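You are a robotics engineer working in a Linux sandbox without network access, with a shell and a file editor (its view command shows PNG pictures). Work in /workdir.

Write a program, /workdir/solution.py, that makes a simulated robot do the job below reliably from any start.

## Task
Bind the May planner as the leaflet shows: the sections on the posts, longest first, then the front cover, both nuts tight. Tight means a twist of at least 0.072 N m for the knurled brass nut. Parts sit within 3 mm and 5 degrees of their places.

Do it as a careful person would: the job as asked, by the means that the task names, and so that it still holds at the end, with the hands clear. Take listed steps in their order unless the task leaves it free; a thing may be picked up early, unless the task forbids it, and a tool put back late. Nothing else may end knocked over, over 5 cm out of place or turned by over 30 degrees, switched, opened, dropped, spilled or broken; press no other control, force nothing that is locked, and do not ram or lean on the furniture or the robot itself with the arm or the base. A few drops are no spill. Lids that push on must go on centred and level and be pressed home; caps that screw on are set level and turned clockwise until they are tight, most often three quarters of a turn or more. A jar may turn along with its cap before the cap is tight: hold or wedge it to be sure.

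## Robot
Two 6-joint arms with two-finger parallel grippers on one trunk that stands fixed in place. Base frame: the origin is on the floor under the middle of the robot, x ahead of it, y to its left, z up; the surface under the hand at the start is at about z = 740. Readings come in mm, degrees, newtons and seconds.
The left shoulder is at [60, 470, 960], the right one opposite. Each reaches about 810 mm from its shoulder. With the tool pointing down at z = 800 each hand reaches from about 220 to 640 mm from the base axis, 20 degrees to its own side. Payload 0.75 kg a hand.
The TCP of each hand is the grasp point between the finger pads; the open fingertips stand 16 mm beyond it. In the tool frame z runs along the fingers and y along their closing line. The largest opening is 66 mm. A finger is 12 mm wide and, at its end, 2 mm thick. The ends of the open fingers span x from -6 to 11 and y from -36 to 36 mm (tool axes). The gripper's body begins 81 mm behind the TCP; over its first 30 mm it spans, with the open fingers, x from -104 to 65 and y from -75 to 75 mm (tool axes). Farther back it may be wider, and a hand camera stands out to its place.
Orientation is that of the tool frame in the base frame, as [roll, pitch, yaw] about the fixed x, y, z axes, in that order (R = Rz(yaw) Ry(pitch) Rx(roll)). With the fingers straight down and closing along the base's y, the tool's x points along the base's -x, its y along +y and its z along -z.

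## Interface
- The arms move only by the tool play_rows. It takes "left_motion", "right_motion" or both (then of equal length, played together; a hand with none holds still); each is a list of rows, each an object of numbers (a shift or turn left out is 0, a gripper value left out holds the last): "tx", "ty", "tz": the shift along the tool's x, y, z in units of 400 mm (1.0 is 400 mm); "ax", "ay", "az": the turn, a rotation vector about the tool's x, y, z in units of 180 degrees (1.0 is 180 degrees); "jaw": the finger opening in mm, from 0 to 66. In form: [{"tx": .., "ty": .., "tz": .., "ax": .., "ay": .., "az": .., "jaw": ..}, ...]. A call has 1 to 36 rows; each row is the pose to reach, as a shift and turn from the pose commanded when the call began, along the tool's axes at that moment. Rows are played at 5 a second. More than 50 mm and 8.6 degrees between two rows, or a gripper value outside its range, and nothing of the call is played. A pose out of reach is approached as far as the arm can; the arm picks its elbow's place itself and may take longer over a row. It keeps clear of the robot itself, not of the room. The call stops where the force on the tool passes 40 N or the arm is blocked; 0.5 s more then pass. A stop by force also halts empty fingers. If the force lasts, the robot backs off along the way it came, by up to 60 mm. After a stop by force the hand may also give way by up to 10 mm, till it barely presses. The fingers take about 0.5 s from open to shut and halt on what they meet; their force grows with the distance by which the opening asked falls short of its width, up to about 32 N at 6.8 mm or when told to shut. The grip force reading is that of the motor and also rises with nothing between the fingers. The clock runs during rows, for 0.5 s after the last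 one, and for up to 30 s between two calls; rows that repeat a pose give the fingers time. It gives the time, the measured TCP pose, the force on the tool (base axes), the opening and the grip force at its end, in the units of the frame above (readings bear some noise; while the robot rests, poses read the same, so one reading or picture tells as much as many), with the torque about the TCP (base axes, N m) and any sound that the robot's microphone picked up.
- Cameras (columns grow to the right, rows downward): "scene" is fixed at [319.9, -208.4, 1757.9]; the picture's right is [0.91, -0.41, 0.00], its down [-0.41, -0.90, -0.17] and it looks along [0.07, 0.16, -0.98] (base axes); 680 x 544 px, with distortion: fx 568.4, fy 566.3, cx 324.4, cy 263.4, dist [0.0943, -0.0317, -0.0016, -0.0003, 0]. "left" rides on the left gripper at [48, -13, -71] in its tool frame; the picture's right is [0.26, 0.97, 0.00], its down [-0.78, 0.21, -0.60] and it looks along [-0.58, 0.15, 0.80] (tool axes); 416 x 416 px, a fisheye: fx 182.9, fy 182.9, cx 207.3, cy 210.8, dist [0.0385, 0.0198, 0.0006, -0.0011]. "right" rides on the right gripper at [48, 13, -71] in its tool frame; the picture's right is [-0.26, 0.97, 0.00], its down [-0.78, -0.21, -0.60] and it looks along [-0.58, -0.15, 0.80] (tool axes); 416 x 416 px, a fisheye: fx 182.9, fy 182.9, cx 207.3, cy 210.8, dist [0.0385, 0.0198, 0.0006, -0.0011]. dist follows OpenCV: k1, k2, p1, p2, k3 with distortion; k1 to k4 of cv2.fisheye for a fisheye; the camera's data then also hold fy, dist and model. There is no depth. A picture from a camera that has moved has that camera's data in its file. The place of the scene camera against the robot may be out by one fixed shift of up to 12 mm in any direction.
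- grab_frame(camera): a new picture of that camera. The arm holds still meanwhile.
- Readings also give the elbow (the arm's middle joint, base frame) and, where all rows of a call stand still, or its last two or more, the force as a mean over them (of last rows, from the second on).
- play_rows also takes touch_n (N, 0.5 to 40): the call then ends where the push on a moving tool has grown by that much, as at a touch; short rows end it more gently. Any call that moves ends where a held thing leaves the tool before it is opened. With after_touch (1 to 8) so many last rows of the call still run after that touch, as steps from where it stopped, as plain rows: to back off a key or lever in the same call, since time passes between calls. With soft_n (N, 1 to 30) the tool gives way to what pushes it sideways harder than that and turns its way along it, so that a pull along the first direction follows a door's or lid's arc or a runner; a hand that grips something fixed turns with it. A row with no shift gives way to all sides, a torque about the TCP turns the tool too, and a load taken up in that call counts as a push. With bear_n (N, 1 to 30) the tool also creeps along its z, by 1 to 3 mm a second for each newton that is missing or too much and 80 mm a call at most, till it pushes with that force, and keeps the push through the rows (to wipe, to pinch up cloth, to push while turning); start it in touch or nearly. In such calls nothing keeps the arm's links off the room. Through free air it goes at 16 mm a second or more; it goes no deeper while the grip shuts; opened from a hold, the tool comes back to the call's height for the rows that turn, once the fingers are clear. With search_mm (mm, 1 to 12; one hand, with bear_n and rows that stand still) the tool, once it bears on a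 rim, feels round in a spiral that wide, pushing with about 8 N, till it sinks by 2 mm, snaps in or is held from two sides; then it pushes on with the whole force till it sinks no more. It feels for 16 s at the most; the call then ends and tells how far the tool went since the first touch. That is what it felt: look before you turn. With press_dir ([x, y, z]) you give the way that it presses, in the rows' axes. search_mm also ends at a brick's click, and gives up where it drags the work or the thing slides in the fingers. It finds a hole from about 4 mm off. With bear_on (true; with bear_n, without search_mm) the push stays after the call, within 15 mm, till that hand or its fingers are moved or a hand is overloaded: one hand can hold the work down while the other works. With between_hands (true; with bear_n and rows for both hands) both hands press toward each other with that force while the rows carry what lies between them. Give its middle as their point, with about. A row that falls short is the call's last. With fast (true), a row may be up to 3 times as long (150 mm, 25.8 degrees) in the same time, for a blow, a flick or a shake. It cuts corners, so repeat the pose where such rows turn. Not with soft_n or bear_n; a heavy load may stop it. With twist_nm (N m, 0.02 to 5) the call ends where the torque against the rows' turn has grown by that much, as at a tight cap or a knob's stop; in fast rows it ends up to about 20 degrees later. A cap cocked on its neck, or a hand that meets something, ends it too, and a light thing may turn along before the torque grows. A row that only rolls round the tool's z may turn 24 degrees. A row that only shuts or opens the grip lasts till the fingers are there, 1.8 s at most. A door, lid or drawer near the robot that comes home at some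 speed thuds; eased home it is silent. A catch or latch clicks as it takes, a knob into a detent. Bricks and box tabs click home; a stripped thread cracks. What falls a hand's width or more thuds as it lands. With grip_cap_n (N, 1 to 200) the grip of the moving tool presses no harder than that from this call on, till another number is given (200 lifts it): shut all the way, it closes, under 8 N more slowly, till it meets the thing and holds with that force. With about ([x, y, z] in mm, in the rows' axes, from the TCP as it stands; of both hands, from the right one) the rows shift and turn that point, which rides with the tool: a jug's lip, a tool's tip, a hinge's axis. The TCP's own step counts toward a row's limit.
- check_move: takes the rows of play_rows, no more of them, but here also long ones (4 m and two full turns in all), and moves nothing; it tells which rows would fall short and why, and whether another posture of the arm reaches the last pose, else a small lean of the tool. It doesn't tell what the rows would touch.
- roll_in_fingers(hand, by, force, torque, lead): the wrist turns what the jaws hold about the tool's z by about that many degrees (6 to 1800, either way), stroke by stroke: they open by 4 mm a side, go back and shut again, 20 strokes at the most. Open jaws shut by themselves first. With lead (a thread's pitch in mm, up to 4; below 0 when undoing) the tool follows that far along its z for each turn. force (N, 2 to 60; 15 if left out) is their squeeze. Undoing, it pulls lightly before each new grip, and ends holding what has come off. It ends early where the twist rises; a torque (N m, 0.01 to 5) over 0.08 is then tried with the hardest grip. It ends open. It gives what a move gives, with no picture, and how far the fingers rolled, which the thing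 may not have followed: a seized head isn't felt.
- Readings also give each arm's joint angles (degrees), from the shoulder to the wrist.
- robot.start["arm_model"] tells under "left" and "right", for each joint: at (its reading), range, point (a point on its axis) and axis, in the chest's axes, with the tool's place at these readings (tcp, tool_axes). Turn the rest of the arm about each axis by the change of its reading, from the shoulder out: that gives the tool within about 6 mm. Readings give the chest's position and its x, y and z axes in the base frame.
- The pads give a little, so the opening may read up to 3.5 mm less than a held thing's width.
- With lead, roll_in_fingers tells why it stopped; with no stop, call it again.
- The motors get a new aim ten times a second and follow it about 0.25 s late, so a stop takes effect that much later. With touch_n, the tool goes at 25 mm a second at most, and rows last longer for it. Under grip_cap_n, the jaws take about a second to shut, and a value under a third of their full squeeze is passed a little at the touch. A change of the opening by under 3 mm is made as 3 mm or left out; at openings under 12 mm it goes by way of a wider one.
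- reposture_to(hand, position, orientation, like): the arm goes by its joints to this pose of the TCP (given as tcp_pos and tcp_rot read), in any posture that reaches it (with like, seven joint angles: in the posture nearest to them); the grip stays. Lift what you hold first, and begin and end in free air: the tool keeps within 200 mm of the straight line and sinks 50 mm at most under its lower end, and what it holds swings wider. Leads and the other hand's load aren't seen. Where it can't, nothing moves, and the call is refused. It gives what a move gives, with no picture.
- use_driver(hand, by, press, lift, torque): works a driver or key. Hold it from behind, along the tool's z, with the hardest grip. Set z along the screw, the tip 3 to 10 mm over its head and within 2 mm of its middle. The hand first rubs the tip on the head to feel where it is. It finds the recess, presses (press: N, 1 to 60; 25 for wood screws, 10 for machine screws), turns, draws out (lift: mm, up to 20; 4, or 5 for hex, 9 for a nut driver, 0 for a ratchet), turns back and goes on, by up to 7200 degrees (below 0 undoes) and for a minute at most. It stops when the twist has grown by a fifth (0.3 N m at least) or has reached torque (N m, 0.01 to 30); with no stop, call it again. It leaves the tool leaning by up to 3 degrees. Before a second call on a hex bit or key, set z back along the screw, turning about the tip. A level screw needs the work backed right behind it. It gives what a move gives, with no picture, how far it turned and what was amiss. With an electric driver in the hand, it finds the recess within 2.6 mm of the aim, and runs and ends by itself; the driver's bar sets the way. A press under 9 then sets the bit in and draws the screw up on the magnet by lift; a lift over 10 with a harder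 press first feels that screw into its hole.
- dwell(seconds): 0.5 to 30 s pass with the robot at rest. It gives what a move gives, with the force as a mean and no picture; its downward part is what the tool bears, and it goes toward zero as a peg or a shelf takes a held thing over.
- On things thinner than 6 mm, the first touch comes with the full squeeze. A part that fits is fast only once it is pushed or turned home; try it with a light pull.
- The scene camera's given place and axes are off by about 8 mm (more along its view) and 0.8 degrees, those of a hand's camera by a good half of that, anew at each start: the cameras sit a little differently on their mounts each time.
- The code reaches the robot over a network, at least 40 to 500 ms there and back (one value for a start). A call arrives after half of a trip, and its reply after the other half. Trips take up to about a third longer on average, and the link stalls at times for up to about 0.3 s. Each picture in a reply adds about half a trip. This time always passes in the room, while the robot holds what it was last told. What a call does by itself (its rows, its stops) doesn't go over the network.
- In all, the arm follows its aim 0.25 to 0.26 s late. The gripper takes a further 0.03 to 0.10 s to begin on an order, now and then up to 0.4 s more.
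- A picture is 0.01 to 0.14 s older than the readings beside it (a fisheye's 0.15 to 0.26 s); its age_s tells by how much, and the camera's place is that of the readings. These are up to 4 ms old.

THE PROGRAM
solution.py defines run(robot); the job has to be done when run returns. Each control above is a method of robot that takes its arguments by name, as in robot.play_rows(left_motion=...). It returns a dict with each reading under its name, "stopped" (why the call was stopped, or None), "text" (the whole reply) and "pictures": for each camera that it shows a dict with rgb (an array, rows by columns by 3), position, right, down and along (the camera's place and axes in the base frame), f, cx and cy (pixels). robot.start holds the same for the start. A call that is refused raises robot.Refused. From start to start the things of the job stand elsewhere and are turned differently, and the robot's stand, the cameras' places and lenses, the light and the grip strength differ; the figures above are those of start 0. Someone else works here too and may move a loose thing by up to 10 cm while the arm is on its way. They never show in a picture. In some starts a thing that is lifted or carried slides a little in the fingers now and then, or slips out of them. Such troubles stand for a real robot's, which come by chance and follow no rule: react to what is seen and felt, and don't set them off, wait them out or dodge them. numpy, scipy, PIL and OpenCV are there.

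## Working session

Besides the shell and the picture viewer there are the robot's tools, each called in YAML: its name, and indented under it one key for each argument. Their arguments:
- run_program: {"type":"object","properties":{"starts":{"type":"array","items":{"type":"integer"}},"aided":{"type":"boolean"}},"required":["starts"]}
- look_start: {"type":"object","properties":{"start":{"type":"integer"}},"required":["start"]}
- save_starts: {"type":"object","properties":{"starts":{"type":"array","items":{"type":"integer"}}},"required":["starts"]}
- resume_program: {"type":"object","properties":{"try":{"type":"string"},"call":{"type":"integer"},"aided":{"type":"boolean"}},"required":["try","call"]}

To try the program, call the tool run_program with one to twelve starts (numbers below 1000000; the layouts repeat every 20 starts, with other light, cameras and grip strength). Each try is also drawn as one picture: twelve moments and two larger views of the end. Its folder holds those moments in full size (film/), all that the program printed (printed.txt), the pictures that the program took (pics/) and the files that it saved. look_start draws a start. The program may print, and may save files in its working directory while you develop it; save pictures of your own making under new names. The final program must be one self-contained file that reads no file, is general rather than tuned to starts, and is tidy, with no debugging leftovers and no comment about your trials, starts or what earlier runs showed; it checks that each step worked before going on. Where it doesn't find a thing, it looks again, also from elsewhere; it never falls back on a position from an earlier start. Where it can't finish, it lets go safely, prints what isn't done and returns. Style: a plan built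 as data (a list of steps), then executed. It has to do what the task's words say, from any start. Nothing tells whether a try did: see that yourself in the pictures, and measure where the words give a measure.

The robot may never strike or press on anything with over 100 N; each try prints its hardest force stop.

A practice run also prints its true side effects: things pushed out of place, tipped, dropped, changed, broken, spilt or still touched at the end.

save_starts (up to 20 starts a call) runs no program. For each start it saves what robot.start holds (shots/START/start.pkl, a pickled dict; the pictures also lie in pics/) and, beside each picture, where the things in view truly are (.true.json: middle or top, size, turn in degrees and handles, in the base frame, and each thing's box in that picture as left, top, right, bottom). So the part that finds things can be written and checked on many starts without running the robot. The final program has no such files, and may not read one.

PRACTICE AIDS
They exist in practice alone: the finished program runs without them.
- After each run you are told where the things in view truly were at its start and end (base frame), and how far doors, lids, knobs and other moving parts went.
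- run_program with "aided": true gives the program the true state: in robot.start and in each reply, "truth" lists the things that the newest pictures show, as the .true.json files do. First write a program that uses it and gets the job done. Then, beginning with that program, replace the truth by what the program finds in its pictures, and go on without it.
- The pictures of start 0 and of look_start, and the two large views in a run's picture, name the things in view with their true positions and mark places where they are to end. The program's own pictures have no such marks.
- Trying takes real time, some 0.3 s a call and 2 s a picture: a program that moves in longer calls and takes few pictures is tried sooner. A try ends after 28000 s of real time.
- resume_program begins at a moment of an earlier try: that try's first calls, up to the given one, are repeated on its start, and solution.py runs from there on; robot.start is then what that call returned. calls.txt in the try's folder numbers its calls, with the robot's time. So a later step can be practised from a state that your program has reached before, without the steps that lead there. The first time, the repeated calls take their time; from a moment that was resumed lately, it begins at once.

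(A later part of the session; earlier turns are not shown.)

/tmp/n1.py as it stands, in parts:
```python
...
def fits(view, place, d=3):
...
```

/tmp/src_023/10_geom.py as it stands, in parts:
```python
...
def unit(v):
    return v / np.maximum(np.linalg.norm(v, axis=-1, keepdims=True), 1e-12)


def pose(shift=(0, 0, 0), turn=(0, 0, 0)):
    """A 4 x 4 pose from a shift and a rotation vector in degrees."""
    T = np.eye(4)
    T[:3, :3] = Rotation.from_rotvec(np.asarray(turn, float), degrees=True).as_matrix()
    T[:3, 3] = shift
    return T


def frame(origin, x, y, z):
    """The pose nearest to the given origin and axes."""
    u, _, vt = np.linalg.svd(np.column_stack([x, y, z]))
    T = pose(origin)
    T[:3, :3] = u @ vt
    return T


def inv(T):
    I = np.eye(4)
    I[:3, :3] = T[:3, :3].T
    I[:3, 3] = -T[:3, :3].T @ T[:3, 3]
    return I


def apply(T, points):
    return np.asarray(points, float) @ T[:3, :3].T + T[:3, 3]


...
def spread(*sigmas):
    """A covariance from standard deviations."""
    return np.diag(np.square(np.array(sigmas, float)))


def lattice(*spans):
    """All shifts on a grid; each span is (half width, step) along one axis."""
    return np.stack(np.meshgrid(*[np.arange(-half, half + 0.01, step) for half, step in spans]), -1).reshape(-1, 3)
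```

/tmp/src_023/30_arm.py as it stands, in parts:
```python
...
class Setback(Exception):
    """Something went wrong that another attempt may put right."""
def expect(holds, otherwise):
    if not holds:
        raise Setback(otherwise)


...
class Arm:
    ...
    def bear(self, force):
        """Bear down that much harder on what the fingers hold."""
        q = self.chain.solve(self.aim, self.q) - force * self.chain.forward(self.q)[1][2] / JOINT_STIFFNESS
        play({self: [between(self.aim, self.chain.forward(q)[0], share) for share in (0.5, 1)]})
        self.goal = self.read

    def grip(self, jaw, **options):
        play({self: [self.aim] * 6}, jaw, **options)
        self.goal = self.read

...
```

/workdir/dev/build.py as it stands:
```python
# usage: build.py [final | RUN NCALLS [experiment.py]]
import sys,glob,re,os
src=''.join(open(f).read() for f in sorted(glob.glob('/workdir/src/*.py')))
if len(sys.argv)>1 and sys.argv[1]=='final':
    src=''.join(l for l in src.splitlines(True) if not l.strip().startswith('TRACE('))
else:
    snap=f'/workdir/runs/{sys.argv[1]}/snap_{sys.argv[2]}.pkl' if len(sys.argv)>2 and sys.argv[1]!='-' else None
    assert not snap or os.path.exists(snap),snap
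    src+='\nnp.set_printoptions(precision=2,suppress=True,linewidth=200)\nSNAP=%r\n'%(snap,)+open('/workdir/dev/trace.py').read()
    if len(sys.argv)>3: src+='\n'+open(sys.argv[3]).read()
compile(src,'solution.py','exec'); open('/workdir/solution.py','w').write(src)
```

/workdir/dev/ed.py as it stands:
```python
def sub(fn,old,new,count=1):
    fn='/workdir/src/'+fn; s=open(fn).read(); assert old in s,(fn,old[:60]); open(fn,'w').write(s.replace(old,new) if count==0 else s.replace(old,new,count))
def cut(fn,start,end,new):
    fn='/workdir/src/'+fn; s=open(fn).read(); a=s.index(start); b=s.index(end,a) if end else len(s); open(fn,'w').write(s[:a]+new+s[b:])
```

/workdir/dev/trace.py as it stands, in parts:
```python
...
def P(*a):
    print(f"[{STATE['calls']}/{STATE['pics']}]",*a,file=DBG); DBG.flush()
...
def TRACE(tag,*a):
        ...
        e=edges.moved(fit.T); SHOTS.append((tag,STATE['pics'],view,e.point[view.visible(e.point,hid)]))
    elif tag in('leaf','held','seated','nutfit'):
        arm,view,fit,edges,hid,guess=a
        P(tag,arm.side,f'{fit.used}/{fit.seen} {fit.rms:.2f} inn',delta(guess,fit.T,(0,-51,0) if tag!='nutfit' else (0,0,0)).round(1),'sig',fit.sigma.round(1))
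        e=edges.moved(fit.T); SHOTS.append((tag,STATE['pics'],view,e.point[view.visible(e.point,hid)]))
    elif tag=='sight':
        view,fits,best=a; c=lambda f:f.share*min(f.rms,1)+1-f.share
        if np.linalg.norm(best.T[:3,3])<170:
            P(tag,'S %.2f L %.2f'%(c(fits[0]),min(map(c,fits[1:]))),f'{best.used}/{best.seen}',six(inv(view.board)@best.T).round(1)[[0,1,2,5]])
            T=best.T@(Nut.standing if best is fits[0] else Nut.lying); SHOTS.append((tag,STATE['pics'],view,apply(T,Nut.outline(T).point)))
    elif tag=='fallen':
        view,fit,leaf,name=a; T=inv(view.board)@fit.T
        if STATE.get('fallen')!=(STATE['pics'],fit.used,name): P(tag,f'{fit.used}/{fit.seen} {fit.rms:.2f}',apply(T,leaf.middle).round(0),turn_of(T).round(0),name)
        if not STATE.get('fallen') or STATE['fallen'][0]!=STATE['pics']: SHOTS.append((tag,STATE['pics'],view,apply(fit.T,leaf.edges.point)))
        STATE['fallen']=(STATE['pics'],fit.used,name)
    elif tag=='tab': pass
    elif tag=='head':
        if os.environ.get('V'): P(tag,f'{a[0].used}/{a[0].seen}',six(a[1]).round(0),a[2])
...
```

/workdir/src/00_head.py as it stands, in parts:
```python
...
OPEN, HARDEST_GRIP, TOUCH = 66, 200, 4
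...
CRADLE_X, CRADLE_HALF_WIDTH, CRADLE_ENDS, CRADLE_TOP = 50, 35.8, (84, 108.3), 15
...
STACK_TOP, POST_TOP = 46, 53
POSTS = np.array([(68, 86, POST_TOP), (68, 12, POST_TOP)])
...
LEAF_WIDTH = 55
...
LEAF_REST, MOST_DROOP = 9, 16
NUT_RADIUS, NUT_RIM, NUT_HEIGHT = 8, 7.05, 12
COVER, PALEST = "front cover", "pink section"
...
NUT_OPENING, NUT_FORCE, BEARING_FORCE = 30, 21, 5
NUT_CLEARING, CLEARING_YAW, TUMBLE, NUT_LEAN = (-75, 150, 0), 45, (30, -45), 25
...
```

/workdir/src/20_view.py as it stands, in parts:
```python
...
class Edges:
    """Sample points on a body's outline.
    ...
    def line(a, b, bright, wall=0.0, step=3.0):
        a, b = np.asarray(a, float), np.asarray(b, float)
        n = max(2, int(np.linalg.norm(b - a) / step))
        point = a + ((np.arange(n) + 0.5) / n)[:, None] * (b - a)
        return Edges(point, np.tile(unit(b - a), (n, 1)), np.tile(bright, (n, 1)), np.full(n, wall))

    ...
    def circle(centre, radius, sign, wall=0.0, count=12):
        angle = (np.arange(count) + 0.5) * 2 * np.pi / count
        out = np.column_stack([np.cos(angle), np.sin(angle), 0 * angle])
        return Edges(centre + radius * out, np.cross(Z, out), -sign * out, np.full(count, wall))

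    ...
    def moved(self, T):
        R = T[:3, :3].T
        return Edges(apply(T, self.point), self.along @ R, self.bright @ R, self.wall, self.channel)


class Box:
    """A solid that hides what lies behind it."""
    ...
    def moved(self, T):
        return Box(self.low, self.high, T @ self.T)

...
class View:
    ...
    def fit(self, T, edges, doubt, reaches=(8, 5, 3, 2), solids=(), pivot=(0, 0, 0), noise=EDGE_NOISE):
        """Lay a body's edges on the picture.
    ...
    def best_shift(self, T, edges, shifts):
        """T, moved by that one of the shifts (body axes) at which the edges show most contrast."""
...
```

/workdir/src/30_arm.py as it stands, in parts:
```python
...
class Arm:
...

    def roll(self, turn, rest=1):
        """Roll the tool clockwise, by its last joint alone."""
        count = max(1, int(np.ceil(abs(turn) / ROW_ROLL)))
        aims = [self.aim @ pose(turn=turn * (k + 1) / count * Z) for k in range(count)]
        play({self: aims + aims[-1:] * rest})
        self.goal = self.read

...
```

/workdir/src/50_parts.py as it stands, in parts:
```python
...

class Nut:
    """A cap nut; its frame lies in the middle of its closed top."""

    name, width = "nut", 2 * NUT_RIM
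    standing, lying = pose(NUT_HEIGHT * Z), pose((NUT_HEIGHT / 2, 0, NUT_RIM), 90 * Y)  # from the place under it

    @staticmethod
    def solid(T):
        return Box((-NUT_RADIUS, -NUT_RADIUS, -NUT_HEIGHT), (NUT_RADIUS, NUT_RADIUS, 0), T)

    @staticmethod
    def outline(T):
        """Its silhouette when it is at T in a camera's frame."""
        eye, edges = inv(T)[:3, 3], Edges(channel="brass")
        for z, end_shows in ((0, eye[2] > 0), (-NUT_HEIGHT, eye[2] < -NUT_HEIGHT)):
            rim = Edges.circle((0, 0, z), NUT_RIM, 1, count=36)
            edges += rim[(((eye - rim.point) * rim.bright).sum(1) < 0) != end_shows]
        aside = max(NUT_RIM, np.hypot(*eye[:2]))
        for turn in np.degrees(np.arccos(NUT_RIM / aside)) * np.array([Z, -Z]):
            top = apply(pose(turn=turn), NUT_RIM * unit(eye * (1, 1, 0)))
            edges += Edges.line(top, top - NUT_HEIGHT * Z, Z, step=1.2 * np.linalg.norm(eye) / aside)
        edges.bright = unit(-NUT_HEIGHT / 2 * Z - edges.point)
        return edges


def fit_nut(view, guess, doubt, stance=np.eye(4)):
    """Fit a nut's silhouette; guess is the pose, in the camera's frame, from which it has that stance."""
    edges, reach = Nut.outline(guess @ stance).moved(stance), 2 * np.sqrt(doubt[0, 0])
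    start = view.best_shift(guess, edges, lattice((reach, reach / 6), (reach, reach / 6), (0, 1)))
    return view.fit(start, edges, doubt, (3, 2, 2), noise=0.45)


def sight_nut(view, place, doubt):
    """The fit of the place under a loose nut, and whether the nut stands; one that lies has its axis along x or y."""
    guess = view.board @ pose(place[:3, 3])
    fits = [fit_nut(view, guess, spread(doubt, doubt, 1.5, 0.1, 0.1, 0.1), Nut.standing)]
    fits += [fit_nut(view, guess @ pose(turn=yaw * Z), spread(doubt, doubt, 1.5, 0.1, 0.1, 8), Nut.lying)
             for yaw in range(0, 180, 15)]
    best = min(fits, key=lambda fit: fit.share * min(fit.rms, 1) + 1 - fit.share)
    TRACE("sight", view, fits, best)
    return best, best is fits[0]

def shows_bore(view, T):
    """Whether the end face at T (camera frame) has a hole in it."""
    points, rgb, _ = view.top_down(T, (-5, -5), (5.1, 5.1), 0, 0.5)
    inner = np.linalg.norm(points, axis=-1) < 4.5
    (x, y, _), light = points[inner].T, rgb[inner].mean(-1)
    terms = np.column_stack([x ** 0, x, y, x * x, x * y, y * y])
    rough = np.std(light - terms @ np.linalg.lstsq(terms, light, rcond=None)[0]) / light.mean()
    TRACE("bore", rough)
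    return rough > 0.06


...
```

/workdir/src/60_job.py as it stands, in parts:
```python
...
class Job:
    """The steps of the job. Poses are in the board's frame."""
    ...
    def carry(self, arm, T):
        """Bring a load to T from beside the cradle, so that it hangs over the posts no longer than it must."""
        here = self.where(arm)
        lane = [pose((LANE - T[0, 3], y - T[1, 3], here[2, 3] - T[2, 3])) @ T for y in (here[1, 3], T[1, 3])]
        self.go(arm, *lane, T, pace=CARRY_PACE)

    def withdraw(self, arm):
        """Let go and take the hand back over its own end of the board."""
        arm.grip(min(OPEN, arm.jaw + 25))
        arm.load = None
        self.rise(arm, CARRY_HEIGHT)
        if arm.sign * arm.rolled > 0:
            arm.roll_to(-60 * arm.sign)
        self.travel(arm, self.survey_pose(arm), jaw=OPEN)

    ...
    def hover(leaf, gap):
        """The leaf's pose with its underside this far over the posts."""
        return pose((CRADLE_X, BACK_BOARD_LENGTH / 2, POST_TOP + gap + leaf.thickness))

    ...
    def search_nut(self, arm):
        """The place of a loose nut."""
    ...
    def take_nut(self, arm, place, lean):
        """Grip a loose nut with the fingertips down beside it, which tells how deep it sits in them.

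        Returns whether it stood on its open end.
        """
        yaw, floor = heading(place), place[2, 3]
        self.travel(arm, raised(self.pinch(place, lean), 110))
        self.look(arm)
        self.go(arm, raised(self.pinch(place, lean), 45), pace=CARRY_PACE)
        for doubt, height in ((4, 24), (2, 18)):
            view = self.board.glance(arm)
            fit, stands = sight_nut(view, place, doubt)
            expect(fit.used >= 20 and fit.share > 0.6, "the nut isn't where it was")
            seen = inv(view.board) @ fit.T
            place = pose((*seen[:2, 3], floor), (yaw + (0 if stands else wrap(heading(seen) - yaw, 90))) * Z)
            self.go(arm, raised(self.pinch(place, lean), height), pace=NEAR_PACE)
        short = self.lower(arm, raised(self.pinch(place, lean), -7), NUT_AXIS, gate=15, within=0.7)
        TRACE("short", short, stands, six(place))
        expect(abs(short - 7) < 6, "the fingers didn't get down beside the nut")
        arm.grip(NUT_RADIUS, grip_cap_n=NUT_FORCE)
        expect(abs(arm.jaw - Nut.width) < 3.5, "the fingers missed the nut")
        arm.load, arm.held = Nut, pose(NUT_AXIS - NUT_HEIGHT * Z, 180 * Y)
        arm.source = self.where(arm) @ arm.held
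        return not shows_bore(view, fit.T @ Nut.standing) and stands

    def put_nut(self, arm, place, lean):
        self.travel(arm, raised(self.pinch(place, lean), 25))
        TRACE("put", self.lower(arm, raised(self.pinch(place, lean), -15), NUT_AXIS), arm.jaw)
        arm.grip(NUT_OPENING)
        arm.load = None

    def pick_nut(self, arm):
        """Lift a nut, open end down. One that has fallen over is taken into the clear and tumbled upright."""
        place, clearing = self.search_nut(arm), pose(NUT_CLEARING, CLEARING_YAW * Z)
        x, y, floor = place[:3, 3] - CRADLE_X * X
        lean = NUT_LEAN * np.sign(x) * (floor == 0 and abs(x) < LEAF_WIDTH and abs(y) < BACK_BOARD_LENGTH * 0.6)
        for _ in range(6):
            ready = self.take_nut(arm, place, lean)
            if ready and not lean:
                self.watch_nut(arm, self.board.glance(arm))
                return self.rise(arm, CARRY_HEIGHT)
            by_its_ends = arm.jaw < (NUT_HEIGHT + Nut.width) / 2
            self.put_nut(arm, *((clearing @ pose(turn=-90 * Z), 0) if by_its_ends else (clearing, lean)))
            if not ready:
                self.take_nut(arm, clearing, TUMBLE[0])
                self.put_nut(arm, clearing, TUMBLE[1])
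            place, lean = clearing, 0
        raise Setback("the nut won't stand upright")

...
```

```bash
cd /workdir && cat > /tmp/e.py <<'EOF'
exec(open('/workdir/dev/ed.py').read())
cut('50_parts.py','class Nut:','def shows_bore','''class Nut:
    """A cap nut; its frame lies in the middle of its closed top."""

    name, width = "nut", 2 * NUT_RIM
    standing, lying = pose(NUT_HEIGHT * Z), pose((NUT_HEIGHT / 2, 0, NUT_RADIUS), 90 * Y)  # from the place under it

    @staticmethod
    def solid(T):
        return Box((-NUT_RADIUS, -NUT_RADIUS, -NUT_HEIGHT), (NUT_RADIUS, NUT_RADIUS, 0), T)

    @staticmethod
    def outline(T, radius=NUT_RIM):
        """Its silhouette when it is at T in a camera's frame."""
        eye, edges = inv(T)[:3, 3], Edges(channel="brass")
        for z, end_shows in ((0, eye[2] > 0), (-NUT_HEIGHT, eye[2] < -NUT_HEIGHT)):
            rim = Edges.circle((0, 0, z), radius, 1, count=36)
            edges += rim[(((eye - rim.point) * rim.bright).sum(1) < 0) != end_shows]
        aside = max(radius, np.hypot(*eye[:2]))
        for turn in np.degrees(np.arccos(radius / aside)) * np.array([Z, -Z]):
            top = apply(pose(turn=turn), radius * unit(eye * (1, 1, 0)))
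            edges += Edges.line(top, top - NUT_HEIGHT * Z, Z, step=1.2 * np.linalg.norm(eye) / aside)
        edges.bright = unit(-NUT_HEIGHT / 2 * Z - edges.point)
        return edges


def fit_nut(view, guess, doubt, stance=np.eye(4), radius=NUT_RIM):
    """Fit a nut's silhouette; guess is the pose, in the camera's frame, from which it has that stance."""
    edges, reach = Nut.outline(guess @ stance, radius).moved(stance), 2 * np.sqrt(doubt[0, 0])
    start = view.best_shift(guess, edges, lattice((reach, reach / 6), (reach, reach / 6), (0, 1)))
    return view.fit(start, edges, doubt, (3, 2, 2), noise=0.45)


def sight_nut(view, place, doubt):
    """The fit of the place under a loose nut, and whether the nut stands; one that lies has its axis along x or y."""
    guess = view.board @ pose(place[:3, 3])
    standing = [fit_nut(view, guess, spread(doubt, doubt, 1.5, 0.1, 0.1, 0.1), Nut.standing, radius)
                for radius in (NUT_RIM, NUT_RADIUS)]
    lying = [fit_nut(view, guess @ pose(turn=yaw * Z), spread(doubt, doubt, 1.5, 0.1, 0.1, 8), Nut.lying, NUT_RADIUS)
             for yaw in range(0, 180, 15)]
    best = max(standing + lying, key=lambda fit: fit.share * (1 - min(fit.rms, 1)))
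    TRACE("sight", view, standing + lying, best)
    return best, best in standing


''')
sub('00_head.py','NUT_RADIUS, NUT_RIM, NUT_HEIGHT = 8, 7.05, 12','NUT_RADIUS, NUT_RIM, NUT_HEIGHT = 7.75, 7.05, 12')
sub('60_job.py','expect(fit.used >= 20 and fit.share > 0.6,','expect(fit.used >= 20 and fit.share > 0.5,')
sub('60_job.py','''        arm.grip(NUT_OPENING)
        arm.load = None
''','''        arm.let_go(NUT_OPENING)
''')
sub('60_job.py','''        arm.grip(min(OPEN, arm.jaw + 25))
        arm.load = None
''','''        arm.let_go(min(OPEN, arm.jaw + 25))
''')
sub('30_arm.py','''    def roll(self, turn''','''    def let_go(self, jaw):
        """Ease off, so that the fingertips don't jam on what they press, and open them."""
        if self.push > TOUCH:
            self.bear(-self.push)
        self.grip(jaw)
        self.load = None

    def roll(self, turn''')
cut('60_job.py','        place, clearing = self.search_nut','            ready = self.take','''        clearing = pose(NUT_CLEARING, CLEARING_YAW * Z)
        for _ in range(6):
            place = self.search_nut(arm)
            x, y, floor = place[:3, 3] - CRADLE_X * X
            lean = NUT_LEAN * np.sign(x) * (floor == 0 and abs(x) < LEAF_WIDTH and abs(y) < CRADLE_ENDS[1] + 10)
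''')
sub('60_job.py','''            place, lean = clearing, 0
''','')
EOF
python /tmp/e.py
python - <<'EOF'
s=open('/workdir/dev/trace.py').read()
s=s.replace("P(tag,'S %.2f L %.2f'%(c(fits[0]),min(map(c,fits[1:])))","P(tag,'S %.2f I %.2f L %.2f'%(c(fits[0]),c(fits[1]),min(map(c,fits[2:])))").replace("if best is fits[0] else","if best in fits[:2] else")
open('/workdir/dev/trace.py','w').write(s)
EOF
cat > dev/e11.py <<'EOF'
# injected troubles: each leaf is dropped once in the last leg; each nut is laid over once
SEED=[None]; DONE=set()
def seed(job):
    if SEED[0] is None: SEED[0]=int(abs(job.robot.start['left_tcp_pos'][0])*10)
    return SEED[0]
_thread=Job.thread_leaf
def thread(self,arm,leaf):
    k=len(self.stack)
    if leaf.name not in DONE and (k+seed(self))%EVERY==0:
        DONE.add(leaf.name); x=np.random.default_rng(seed(self)+k).uniform(-22,52)
        self.carry(arm,pose((x-CRADLE_X,0,0))@self.hover(leaf,24)@inv(arm.held)); P('DROP',leaf.name,'x %.0f'%x)
        arm.grip(OPEN); raise Setback('injected drop at %.0f'%x)
    _thread(self,arm,leaf)
Job.thread_leaf=thread
_set=Job.set_nut
def set_(self,arm,post):
    k=len(self.turned)
    if k not in DONE:
        DONE.add(k); r=np.random.default_rng(seed(self)+20+k); mode=(seed(self)+k)%3
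        if mode==0:
            yaw=r.uniform(0,70); self.put_nut(arm,pose((-60,110,0),45*Z),-35); self.take_nut(arm,pose((-60,110,0),45*Z),-35) if 0 else None
            self.take_nut(arm,pose((-60,110,0),45*Z),30); self.put_nut(arm,pose((-55,100,0),yaw*Z),-45); P('DROP laid',yaw)
        else:
            x=r.uniform(0,20) if mode==1 else r.uniform(30,66); y=POSTS[k,1]
            self.carry(arm,pose((x,y,POST_TOP+28+NUT_HEIGHT))@inv(arm.held)); P('DROP nut x %.0f'%x); arm.grip(NUT_OPENING)
        raise Setback('injected nut drop')
    _set(self,arm,post)
Job.set_nut=set_
EVERY=2
EOF
python dev/build.py - - dev/e11.py
```

```text
(no output)
```

run_program:
  starts: [0,2,8,20,37,32]

```text
start 0: the program ran to its end; ended at 640 s after 303 calls; force stops 0; side effects: none; picture: runs/025_start0/film.png
truly, at the start (base frame, mm): blue planner section middle [397.0, 230.0, 760.0], turned -90.0 degrees; purple planner section middle [313.0, -280.0, 760.0], turned -90.0 degrees; orange planner section middle [483.0, -280.0, 760.0], turned -90.0 degrees; yellow planner section middle [567.0, 230.0, 760.0], turned -90.0 degrees; green planner section middle [312.0, 230.0, 760.0], turned -90.0 degrees; red planner section middle [568.0, -280.0, 760.0], turned -90.0 degrees; pink planner section middle [398.0, -280.0, 760.0], turned -90.0 degrees; planner front cover middle [482.0, 230.0, 759.0], turned -90.0 degrees; knurled brass nut middle [380.0, 15.0, 755.0], turned 90.0 degrees; knurled brass nut middle [380.0, -65.0, 755.0], turned 90.0 degrees; binding board middle [440.0, -25.0, 752.0], turned -90.0 degrees; planner back board middle [490.0, -25.0, 781.0], turned -90.0 degrees
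truly, at the end (base frame, mm): blue planner section middle [450.0, -37.0, 766.0], turned -90.0 degrees; purple planner section middle [451.0, -31.0, 770.0], turned -90.0 degrees; orange planner section middle [451.0, -25.0, 774.0], turned -90.0 degrees; yellow planner section middle [430.0, -17.0, 778.0], turned -91.0 degrees; green planner section middle [274.0, 215.0, 760.0], turned -90.0 degrees; red planner section middle [529.0, -294.0, 760.0], turned -90.0 degrees; pink planner section middle [358.0, -295.0, 760.0], turned -90.0 degrees; planner front cover middle [442.0, 215.0, 759.0], turned -90.0 degrees; knurled brass nut middle [315.0, -1.0, 755.0], turned 91.0 degrees; knurled brass nut middle [315.0, -80.0, 755.0], turned 87.0 degrees; planner back board middle [450.0, -40.0, 781.0], turned -90.0 degrees; binding board middle [400.0, -40.0, 752.0], turned -90.0 degrees
Trying to put the purple section on the posts: injected drop at -12
Trying to put the yellow section on the posts: injected drop at 25
Trying to put the yellow section on the posts: the yellow section isn't where it was
Trying to put the yellow section on the posts: the yellow section isn't where it was
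Trying to put the yellow section on the posts: the yellow section isn't where it was
Trying to put the yellow section on the posts: the yellow section isn't where it was
Trying to put the yellow section on the posts: the yellow section isn't where it was
Not done: put the yellow section on the posts; put the green section on the posts; put the red section on the posts; put the pink section on the posts; put the front cover on the posts; bring the posts within upright reach; screw the first nut tight; screw the second nut tight; slide the board back to its place

start 2: the program ran to its end; ended at 517 s after 230 calls; force stops 0; side effects: none; picture: runs/025_start2/film.png
truly, at the start (base frame, mm): blue planner section middle [498.0, 230.0, 760.0], turned -90.0 degrees; purple planner section middle [413.0, -280.0, 760.0], turned -90.0 degrees; orange planner section middle [583.0, -280.0, 760.0], turned -90.0 degrees; yellow planner section middle [668.0, 230.0, 760.0], turned -90.0 degrees; green planner section middle [413.0, 230.0, 760.0], turned -90.0 degrees; red planner section middle [667.0, -280.0, 760.0], turned -90.0 degrees; pink planner section middle [497.0, -280.0, 760.0], turned -90.0 degrees; planner front cover middle [582.0, 230.0, 759.0], turned -90.0 degrees; knurled brass nut middle [480.0, 15.0, 755.0], turned 90.0 degrees; knurled brass nut middle [480.0, -65.0, 755.0], turned 90.0 degrees; binding board middle [540.0, -25.0, 752.0], turned -90.0 degrees; planner back board middle [590.0, -25.0, 781.0], turned -90.0 degrees
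truly, at the end (base frame, mm): blue planner section middle [459.0, -45.0, 766.0], turned -89.0 degrees; purple planner section middle [440.0, -38.0, 770.0], turned -90.0 degrees; orange planner section middle [454.0, -300.0, 760.0], turned -89.0 degrees; yellow planner section middle [543.0, 209.0, 760.0], turned -91.0 degrees; green planner section middle [286.0, 209.0, 760.0], turned -91.0 degrees; red planner section middle [542.0, -300.0, 760.0], turned -90.0 degrees; pink planner section middle [368.0, -301.0, 760.0], turned -90.0 degrees; planner front cover middle [456.0, 209.0, 759.0], turned -91.0 degrees; knurled brass nut middle [349.0, -6.0, 755.0], turned 90.0 degrees; knurled brass nut middle [349.0, -86.0, 755.0], turned 90.0 degrees; planner back board middle [459.0, -46.0, 781.0], turned -90.0 degrees; binding board middle [409.0, -46.0, 752.0], turned -90.0 degrees
Trying to put the purple section on the posts: injected drop at 48
Trying to put the purple section on the posts: the purple section isn't where it was
Trying to put the purple section on the posts: the purple section isn't where it was
Trying to put the purple section on the posts: the purple section isn't where it was
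Trying to put the purple section on the posts: the purple section isn't where it was
Trying to put the purple section on the posts: the purple section isn't where it was
Not done: put the purple section on the posts; put the orange section on the posts; put the yellow section on the posts; put the green section on the posts; put the red section on the posts; put the pink section on the posts; put the front cover on the posts; bring the posts within upright reach; screw the first nut tight; screw the second nut tight; slide the board back to its place

start 8: the program ran to its end; ended at 2182 s after 1108 calls; force stops 0; side effects: none; picture: runs/025_start8/film.png
truly, at the start (base frame, mm): blue planner section middle [398.0, 230.0, 760.0], turned -90.0 degrees; purple planner section middle [313.0, -280.0, 760.0], turned -90.0 degrees; orange planner section middle [483.0, -280.0, 760.0], turned -90.0 degrees; yellow planner section middle [568.0, 230.0, 760.0], turned -90.0 degrees; green planner section middle [313.0, 230.0, 760.0], turned -90.0 degrees; red planner section middle [567.0, -280.0, 760.0], turned -90.0 degrees; pink planner section middle [397.0, -280.0, 760.0], turned -90.0 degrees; planner front cover middle [482.0, 230.0, 759.0], turned -90.0 degrees; knurled brass nut middle [380.0, 15.0, 755.0], turned 90.0 degrees; knurled brass nut middle [380.0, -65.0, 755.0], turned 90.0 degrees; binding board middle [440.0, -25.0, 752.0], turned -90.0 degrees; planner back board middle [490.0, -25.0, 781.0], turned -90.0 degrees
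truly, at the end (base frame, mm): blue planner section middle [489.0, -25.0, 766.0], turned -90.0 degrees; purple planner section middle [490.0, -19.0, 770.0], turned -90.0 degrees; orange planner section middle [490.0, -13.0, 774.0], turned -90.0 degrees; yellow planner section middle [490.0, -7.0, 778.0], turned -90.0 degrees; green planner section middle [490.0, -1.0, 782.0], turned -90.0 degrees; red planner section middle [489.0, 5.0, 786.0], turned -90.0 degrees; pink planner section middle [489.0, 11.0, 790.0], turned -89.0 degrees; planner front cover middle [489.0, 17.0, 793.0], turned -90.0 degrees; knurled brass nut middle [507.0, 60.0, 801.0], turned 84.0 degrees; knurled brass nut middle [507.0, -14.0, 801.0], turned 30.0 degrees; planner back board middle [489.0, -26.0, 781.0], turned -90.0 degrees; binding board middle [439.0, -27.0, 752.0], turned -90.0 degrees; ink pad block middle [560.0, 722.0, 752.0], turned -90.0 degrees
Trying to put the blue section on the posts: injected drop at 41
Trying to put the orange section on the posts: injected drop at 48
Trying to put the green section on the posts: injected drop at 20
Trying to put the pink section on the posts: injected drop at -4
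Trying to put the pink section on the posts: something is in the fingers' way beside the pink section
Trying to screw the first nut tight: injected nut drop
Trying to screw the first nut tight: the fingers didn't get down beside the nut
Trying to screw the first nut tight: the fingers didn't get down beside the nut
Trying to screw the second nut tight: injected nut drop
The planner is bound.

start 20: the program ran to its end; ended at 1018 s after 511 calls; force stops 1, the hardest at 40 N; side effects: none; picture: runs/025_start20/film.png
truly, at the start (base frame, mm): blue planner section middle [398.0, 230.0, 760.0], turned -90.0 degrees; purple planner section middle [313.0, -280.0, 760.0], turned -90.0 degrees; orange planner section middle [483.0, -280.0, 760.0], turned -90.0 degrees; yellow planner section middle [568.0, 230.0, 760.0], turned -90.0 degrees; green planner section middle [313.0, 230.0, 760.0], turned -90.0 degrees; red planner section middle [567.0, -280.0, 760.0], turned -90.0 degrees; pink planner section middle [397.0, -280.0, 760.0], turned -90.0 degrees; planner front cover middle [482.0, 230.0, 759.0], turned -90.0 degrees; knurled brass nut middle [380.0, 15.0, 755.0], turned 90.0 degrees; knurled brass nut middle [380.0, -65.0, 755.0], turned 90.0 degrees; binding board middle [440.0, -25.0, 752.0], turned -90.0 degrees; planner back board middle [490.0, -25.0, 781.0], turned -90.0 degrees
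truly, at the end (base frame, mm): blue planner section middle [440.0, -32.0, 784.0], turned -88.0 degrees; purple planner section middle [264.0, -295.0, 760.0], turned -91.0 degrees; orange planner section middle [434.0, -297.0, 760.0], turned -91.0 degrees; yellow planner section middle [525.0, 211.0, 760.0], turned -91.0 degrees; green planner section middle [271.0, 215.0, 760.0], turned -91.0 degrees; red planner section middle [519.0, -298.0, 760.0], turned -91.0 degrees; pink planner section middle [349.0, -296.0, 760.0], turned -91.0 degrees; planner front cover middle [440.0, 212.0, 759.0], turned -91.0 degrees; knurled brass nut middle [335.0, -1.0, 755.0], turned 89.0 degrees; knurled brass nut middle [334.0, -81.0, 755.0], turned 89.0 degrees; planner back board middle [445.0, -43.0, 781.0], turned -91.0 degrees; binding board middle [395.0, -42.0, 752.0], turned -91.0 degrees
Trying to put the blue section on the posts: injected drop at 51
Trying to put the blue section on the posts: stopped in row 6 (right hand): the force on the tool passed its limit at 40 N (the readings are from after the stop); the commanded pose is now the measured one
Trying to put the blue section on the posts: the blue section won't come away from the stack
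Trying to put the blue section on the posts: the blue section won't come away from the stack
Trying to put the blue section on the posts: the fingers missed the blue section
Trying to put the blue section on the posts: a place is out of the arm's reach
Not done: put the blue section on the posts; put the purple section on the posts; put the orange section on the posts; put the yellow section on the posts; put the green section on the posts; put the red section on the posts; put the pink section on the posts; put the front cover on the posts; bring the posts within upright reach; screw the first nut tight; screw the second nut tight; slide the board back to its place

start 37: the program ran to its end; ended at 682 s after 357 calls; force stops 0; side effects: none; picture: runs/025_start37/film.png
truly, at the start (base frame, mm): blue planner section middle [397.0, 180.0, 760.0], turned -90.0 degrees; purple planner section middle [313.0, -330.0, 760.0], turned -90.0 degrees; orange planner section middle [483.0, -330.0, 760.0], turned -90.0 degrees; yellow planner section middle [567.0, 180.0, 760.0], turned -90.0 degrees; green planner section middle [312.0, 180.0, 760.0], turned -90.0 degrees; red planner section middle [568.0, -330.0, 760.0], turned -90.0 degrees; pink planner section middle [398.0, -330.0, 760.0], turned -90.0 degrees; planner front cover middle [482.0, 180.0, 759.0], turned -90.0 degrees; knurled brass nut middle [380.0, -35.0, 755.0], turned 90.0 degrees; knurled brass nut middle [380.0, -115.0, 755.0], turned 90.0 degrees; binding board middle [440.0, -75.0, 752.0], turned -90.0 degrees; planner back board middle [490.0, -75.0, 781.0], turned -90.0 degrees
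truly, at the end (base frame, mm): blue planner section middle [449.0, -40.0, 766.0], turned -90.0 degrees; purple planner section middle [449.0, -33.0, 770.0], turned -91.0 degrees; orange planner section middle [449.0, -27.0, 774.0], turned -91.0 degrees; yellow planner section middle [353.0, -18.0, 751.0], turned -91.0 degrees; green planner section middle [274.0, 214.0, 760.0], turned -90.0 degrees; red planner section middle [524.0, -298.0, 760.0], turned -91.0 degrees; pink planner section middle [354.0, -296.0, 760.0], turned -90.0 degrees; planner front cover middle [443.0, 213.0, 759.0], turned -90.0 degrees; knurled brass nut middle [317.0, 0.0, 755.0], turned 90.0 degrees; knurled brass nut middle [315.0, -80.0, 755.0], turned 95.0 degrees; planner back board middle [449.0, -41.0, 781.0], turned -90.0 degrees; ink pad block middle [560.0, 672.0, 752.0], turned -90.0 degrees; binding board middle [398.0, -41.0, 752.0], turned -90.0 degrees
Trying to put the purple section on the posts: injected drop at 31
Trying to put the purple section on the posts: the purple section isn't where it was
Trying to put the yellow section on the posts: injected drop at 11
Trying to put the yellow section on the posts: the yellow section isn't where it was
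Trying to put the yellow section on the posts: the yellow section isn't where it was
Trying to put the yellow section on the posts: the yellow section isn't where it was
Trying to put the yellow section on the posts: the yellow section isn't where it was
Trying to put the yellow section on the posts: the yellow section isn't where it was
Not done: put the yellow section on the posts; put the green section on the posts; put the red section on the posts; put the pink section on the posts; put the front cover on the posts; bring the posts within upright reach; screw the first nut tight; screw the second nut tight; slide the board back to its place

start 32: the program ran to its end; ended at 699 s after 383 calls; force stops 0; side effects: none; picture: runs/025_start32/film.png
truly, at the start (base frame, mm): blue planner section middle [398.0, 230.0, 760.0], turned -90.0 degrees; purple planner section middle [313.0, -280.0, 760.0], turned -90.0 degrees; orange planner section middle [483.0, -280.0, 760.0], turned -90.0 degrees; yellow planner section middle [568.0, 230.0, 760.0], turned -90.0 degrees; green planner section middle [313.0, 230.0, 760.0], turned -90.0 degrees; red planner section middle [568.0, -280.0, 760.0], turned -90.0 degrees; pink planner section middle [397.0, -280.0, 760.0], turned -90.0 degrees; planner front cover middle [482.0, 230.0, 759.0], turned -90.0 degrees; knurled brass nut middle [388.0, 91.0, 755.0], turned 75.0 degrees; knurled brass nut middle [380.0, -65.0, 755.0], turned 90.0 degrees; binding board middle [440.0, -25.0, 752.0], turned -90.0 degrees; planner back board middle [490.0, -25.0, 781.0], turned -90.0 degrees
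truly, at the end (base frame, mm): blue planner section middle [451.0, -41.0, 766.0], turned -90.0 degrees; purple planner section middle [450.0, -35.0, 770.0], turned -90.0 degrees; orange planner section middle [451.0, -29.0, 774.0], turned -90.0 degrees; yellow planner section middle [356.0, -16.0, 751.0], turned -88.0 degrees; green planner section middle [273.0, 211.0, 760.0], turned -90.0 degrees; red planner section middle [530.0, -298.0, 760.0], turned -90.0 degrees; pink planner section middle [359.0, -299.0, 760.0], turned -90.0 degrees; planner front cover middle [443.0, 211.0, 759.0], turned -90.0 degrees; knurled brass nut middle [324.0, 72.0, 755.0], turned 71.0 degrees; knurled brass nut middle [314.0, -84.0, 755.0], turned 95.0 degrees; planner back board middle [451.0, -43.0, 781.0], turned -90.0 degrees; binding board middle [401.0, -44.0, 752.0], turned -90.0 degrees
Trying to put the purple section on the posts: injected drop at 7
Trying to put the yellow section on the posts: injected drop at 17
Trying to put the yellow section on the posts: the yellow section isn't where it was
Trying to put the yellow section on the posts: the yellow section isn't where it was
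Trying to put the yellow section on the posts: the yellow section isn't where it was
Trying to put the yellow section on the posts: the yellow section isn't where it was
Trying to put the yellow section on the posts: the yellow section isn't where it was
Not done: put the yellow section on the posts; put the green section on the posts; put the red section on the posts; put the pink section on the posts; put the front cover on the posts; bring the posts within upright reach; screw the first nut tight; screw the second nut tight; slide the board back to its place
```

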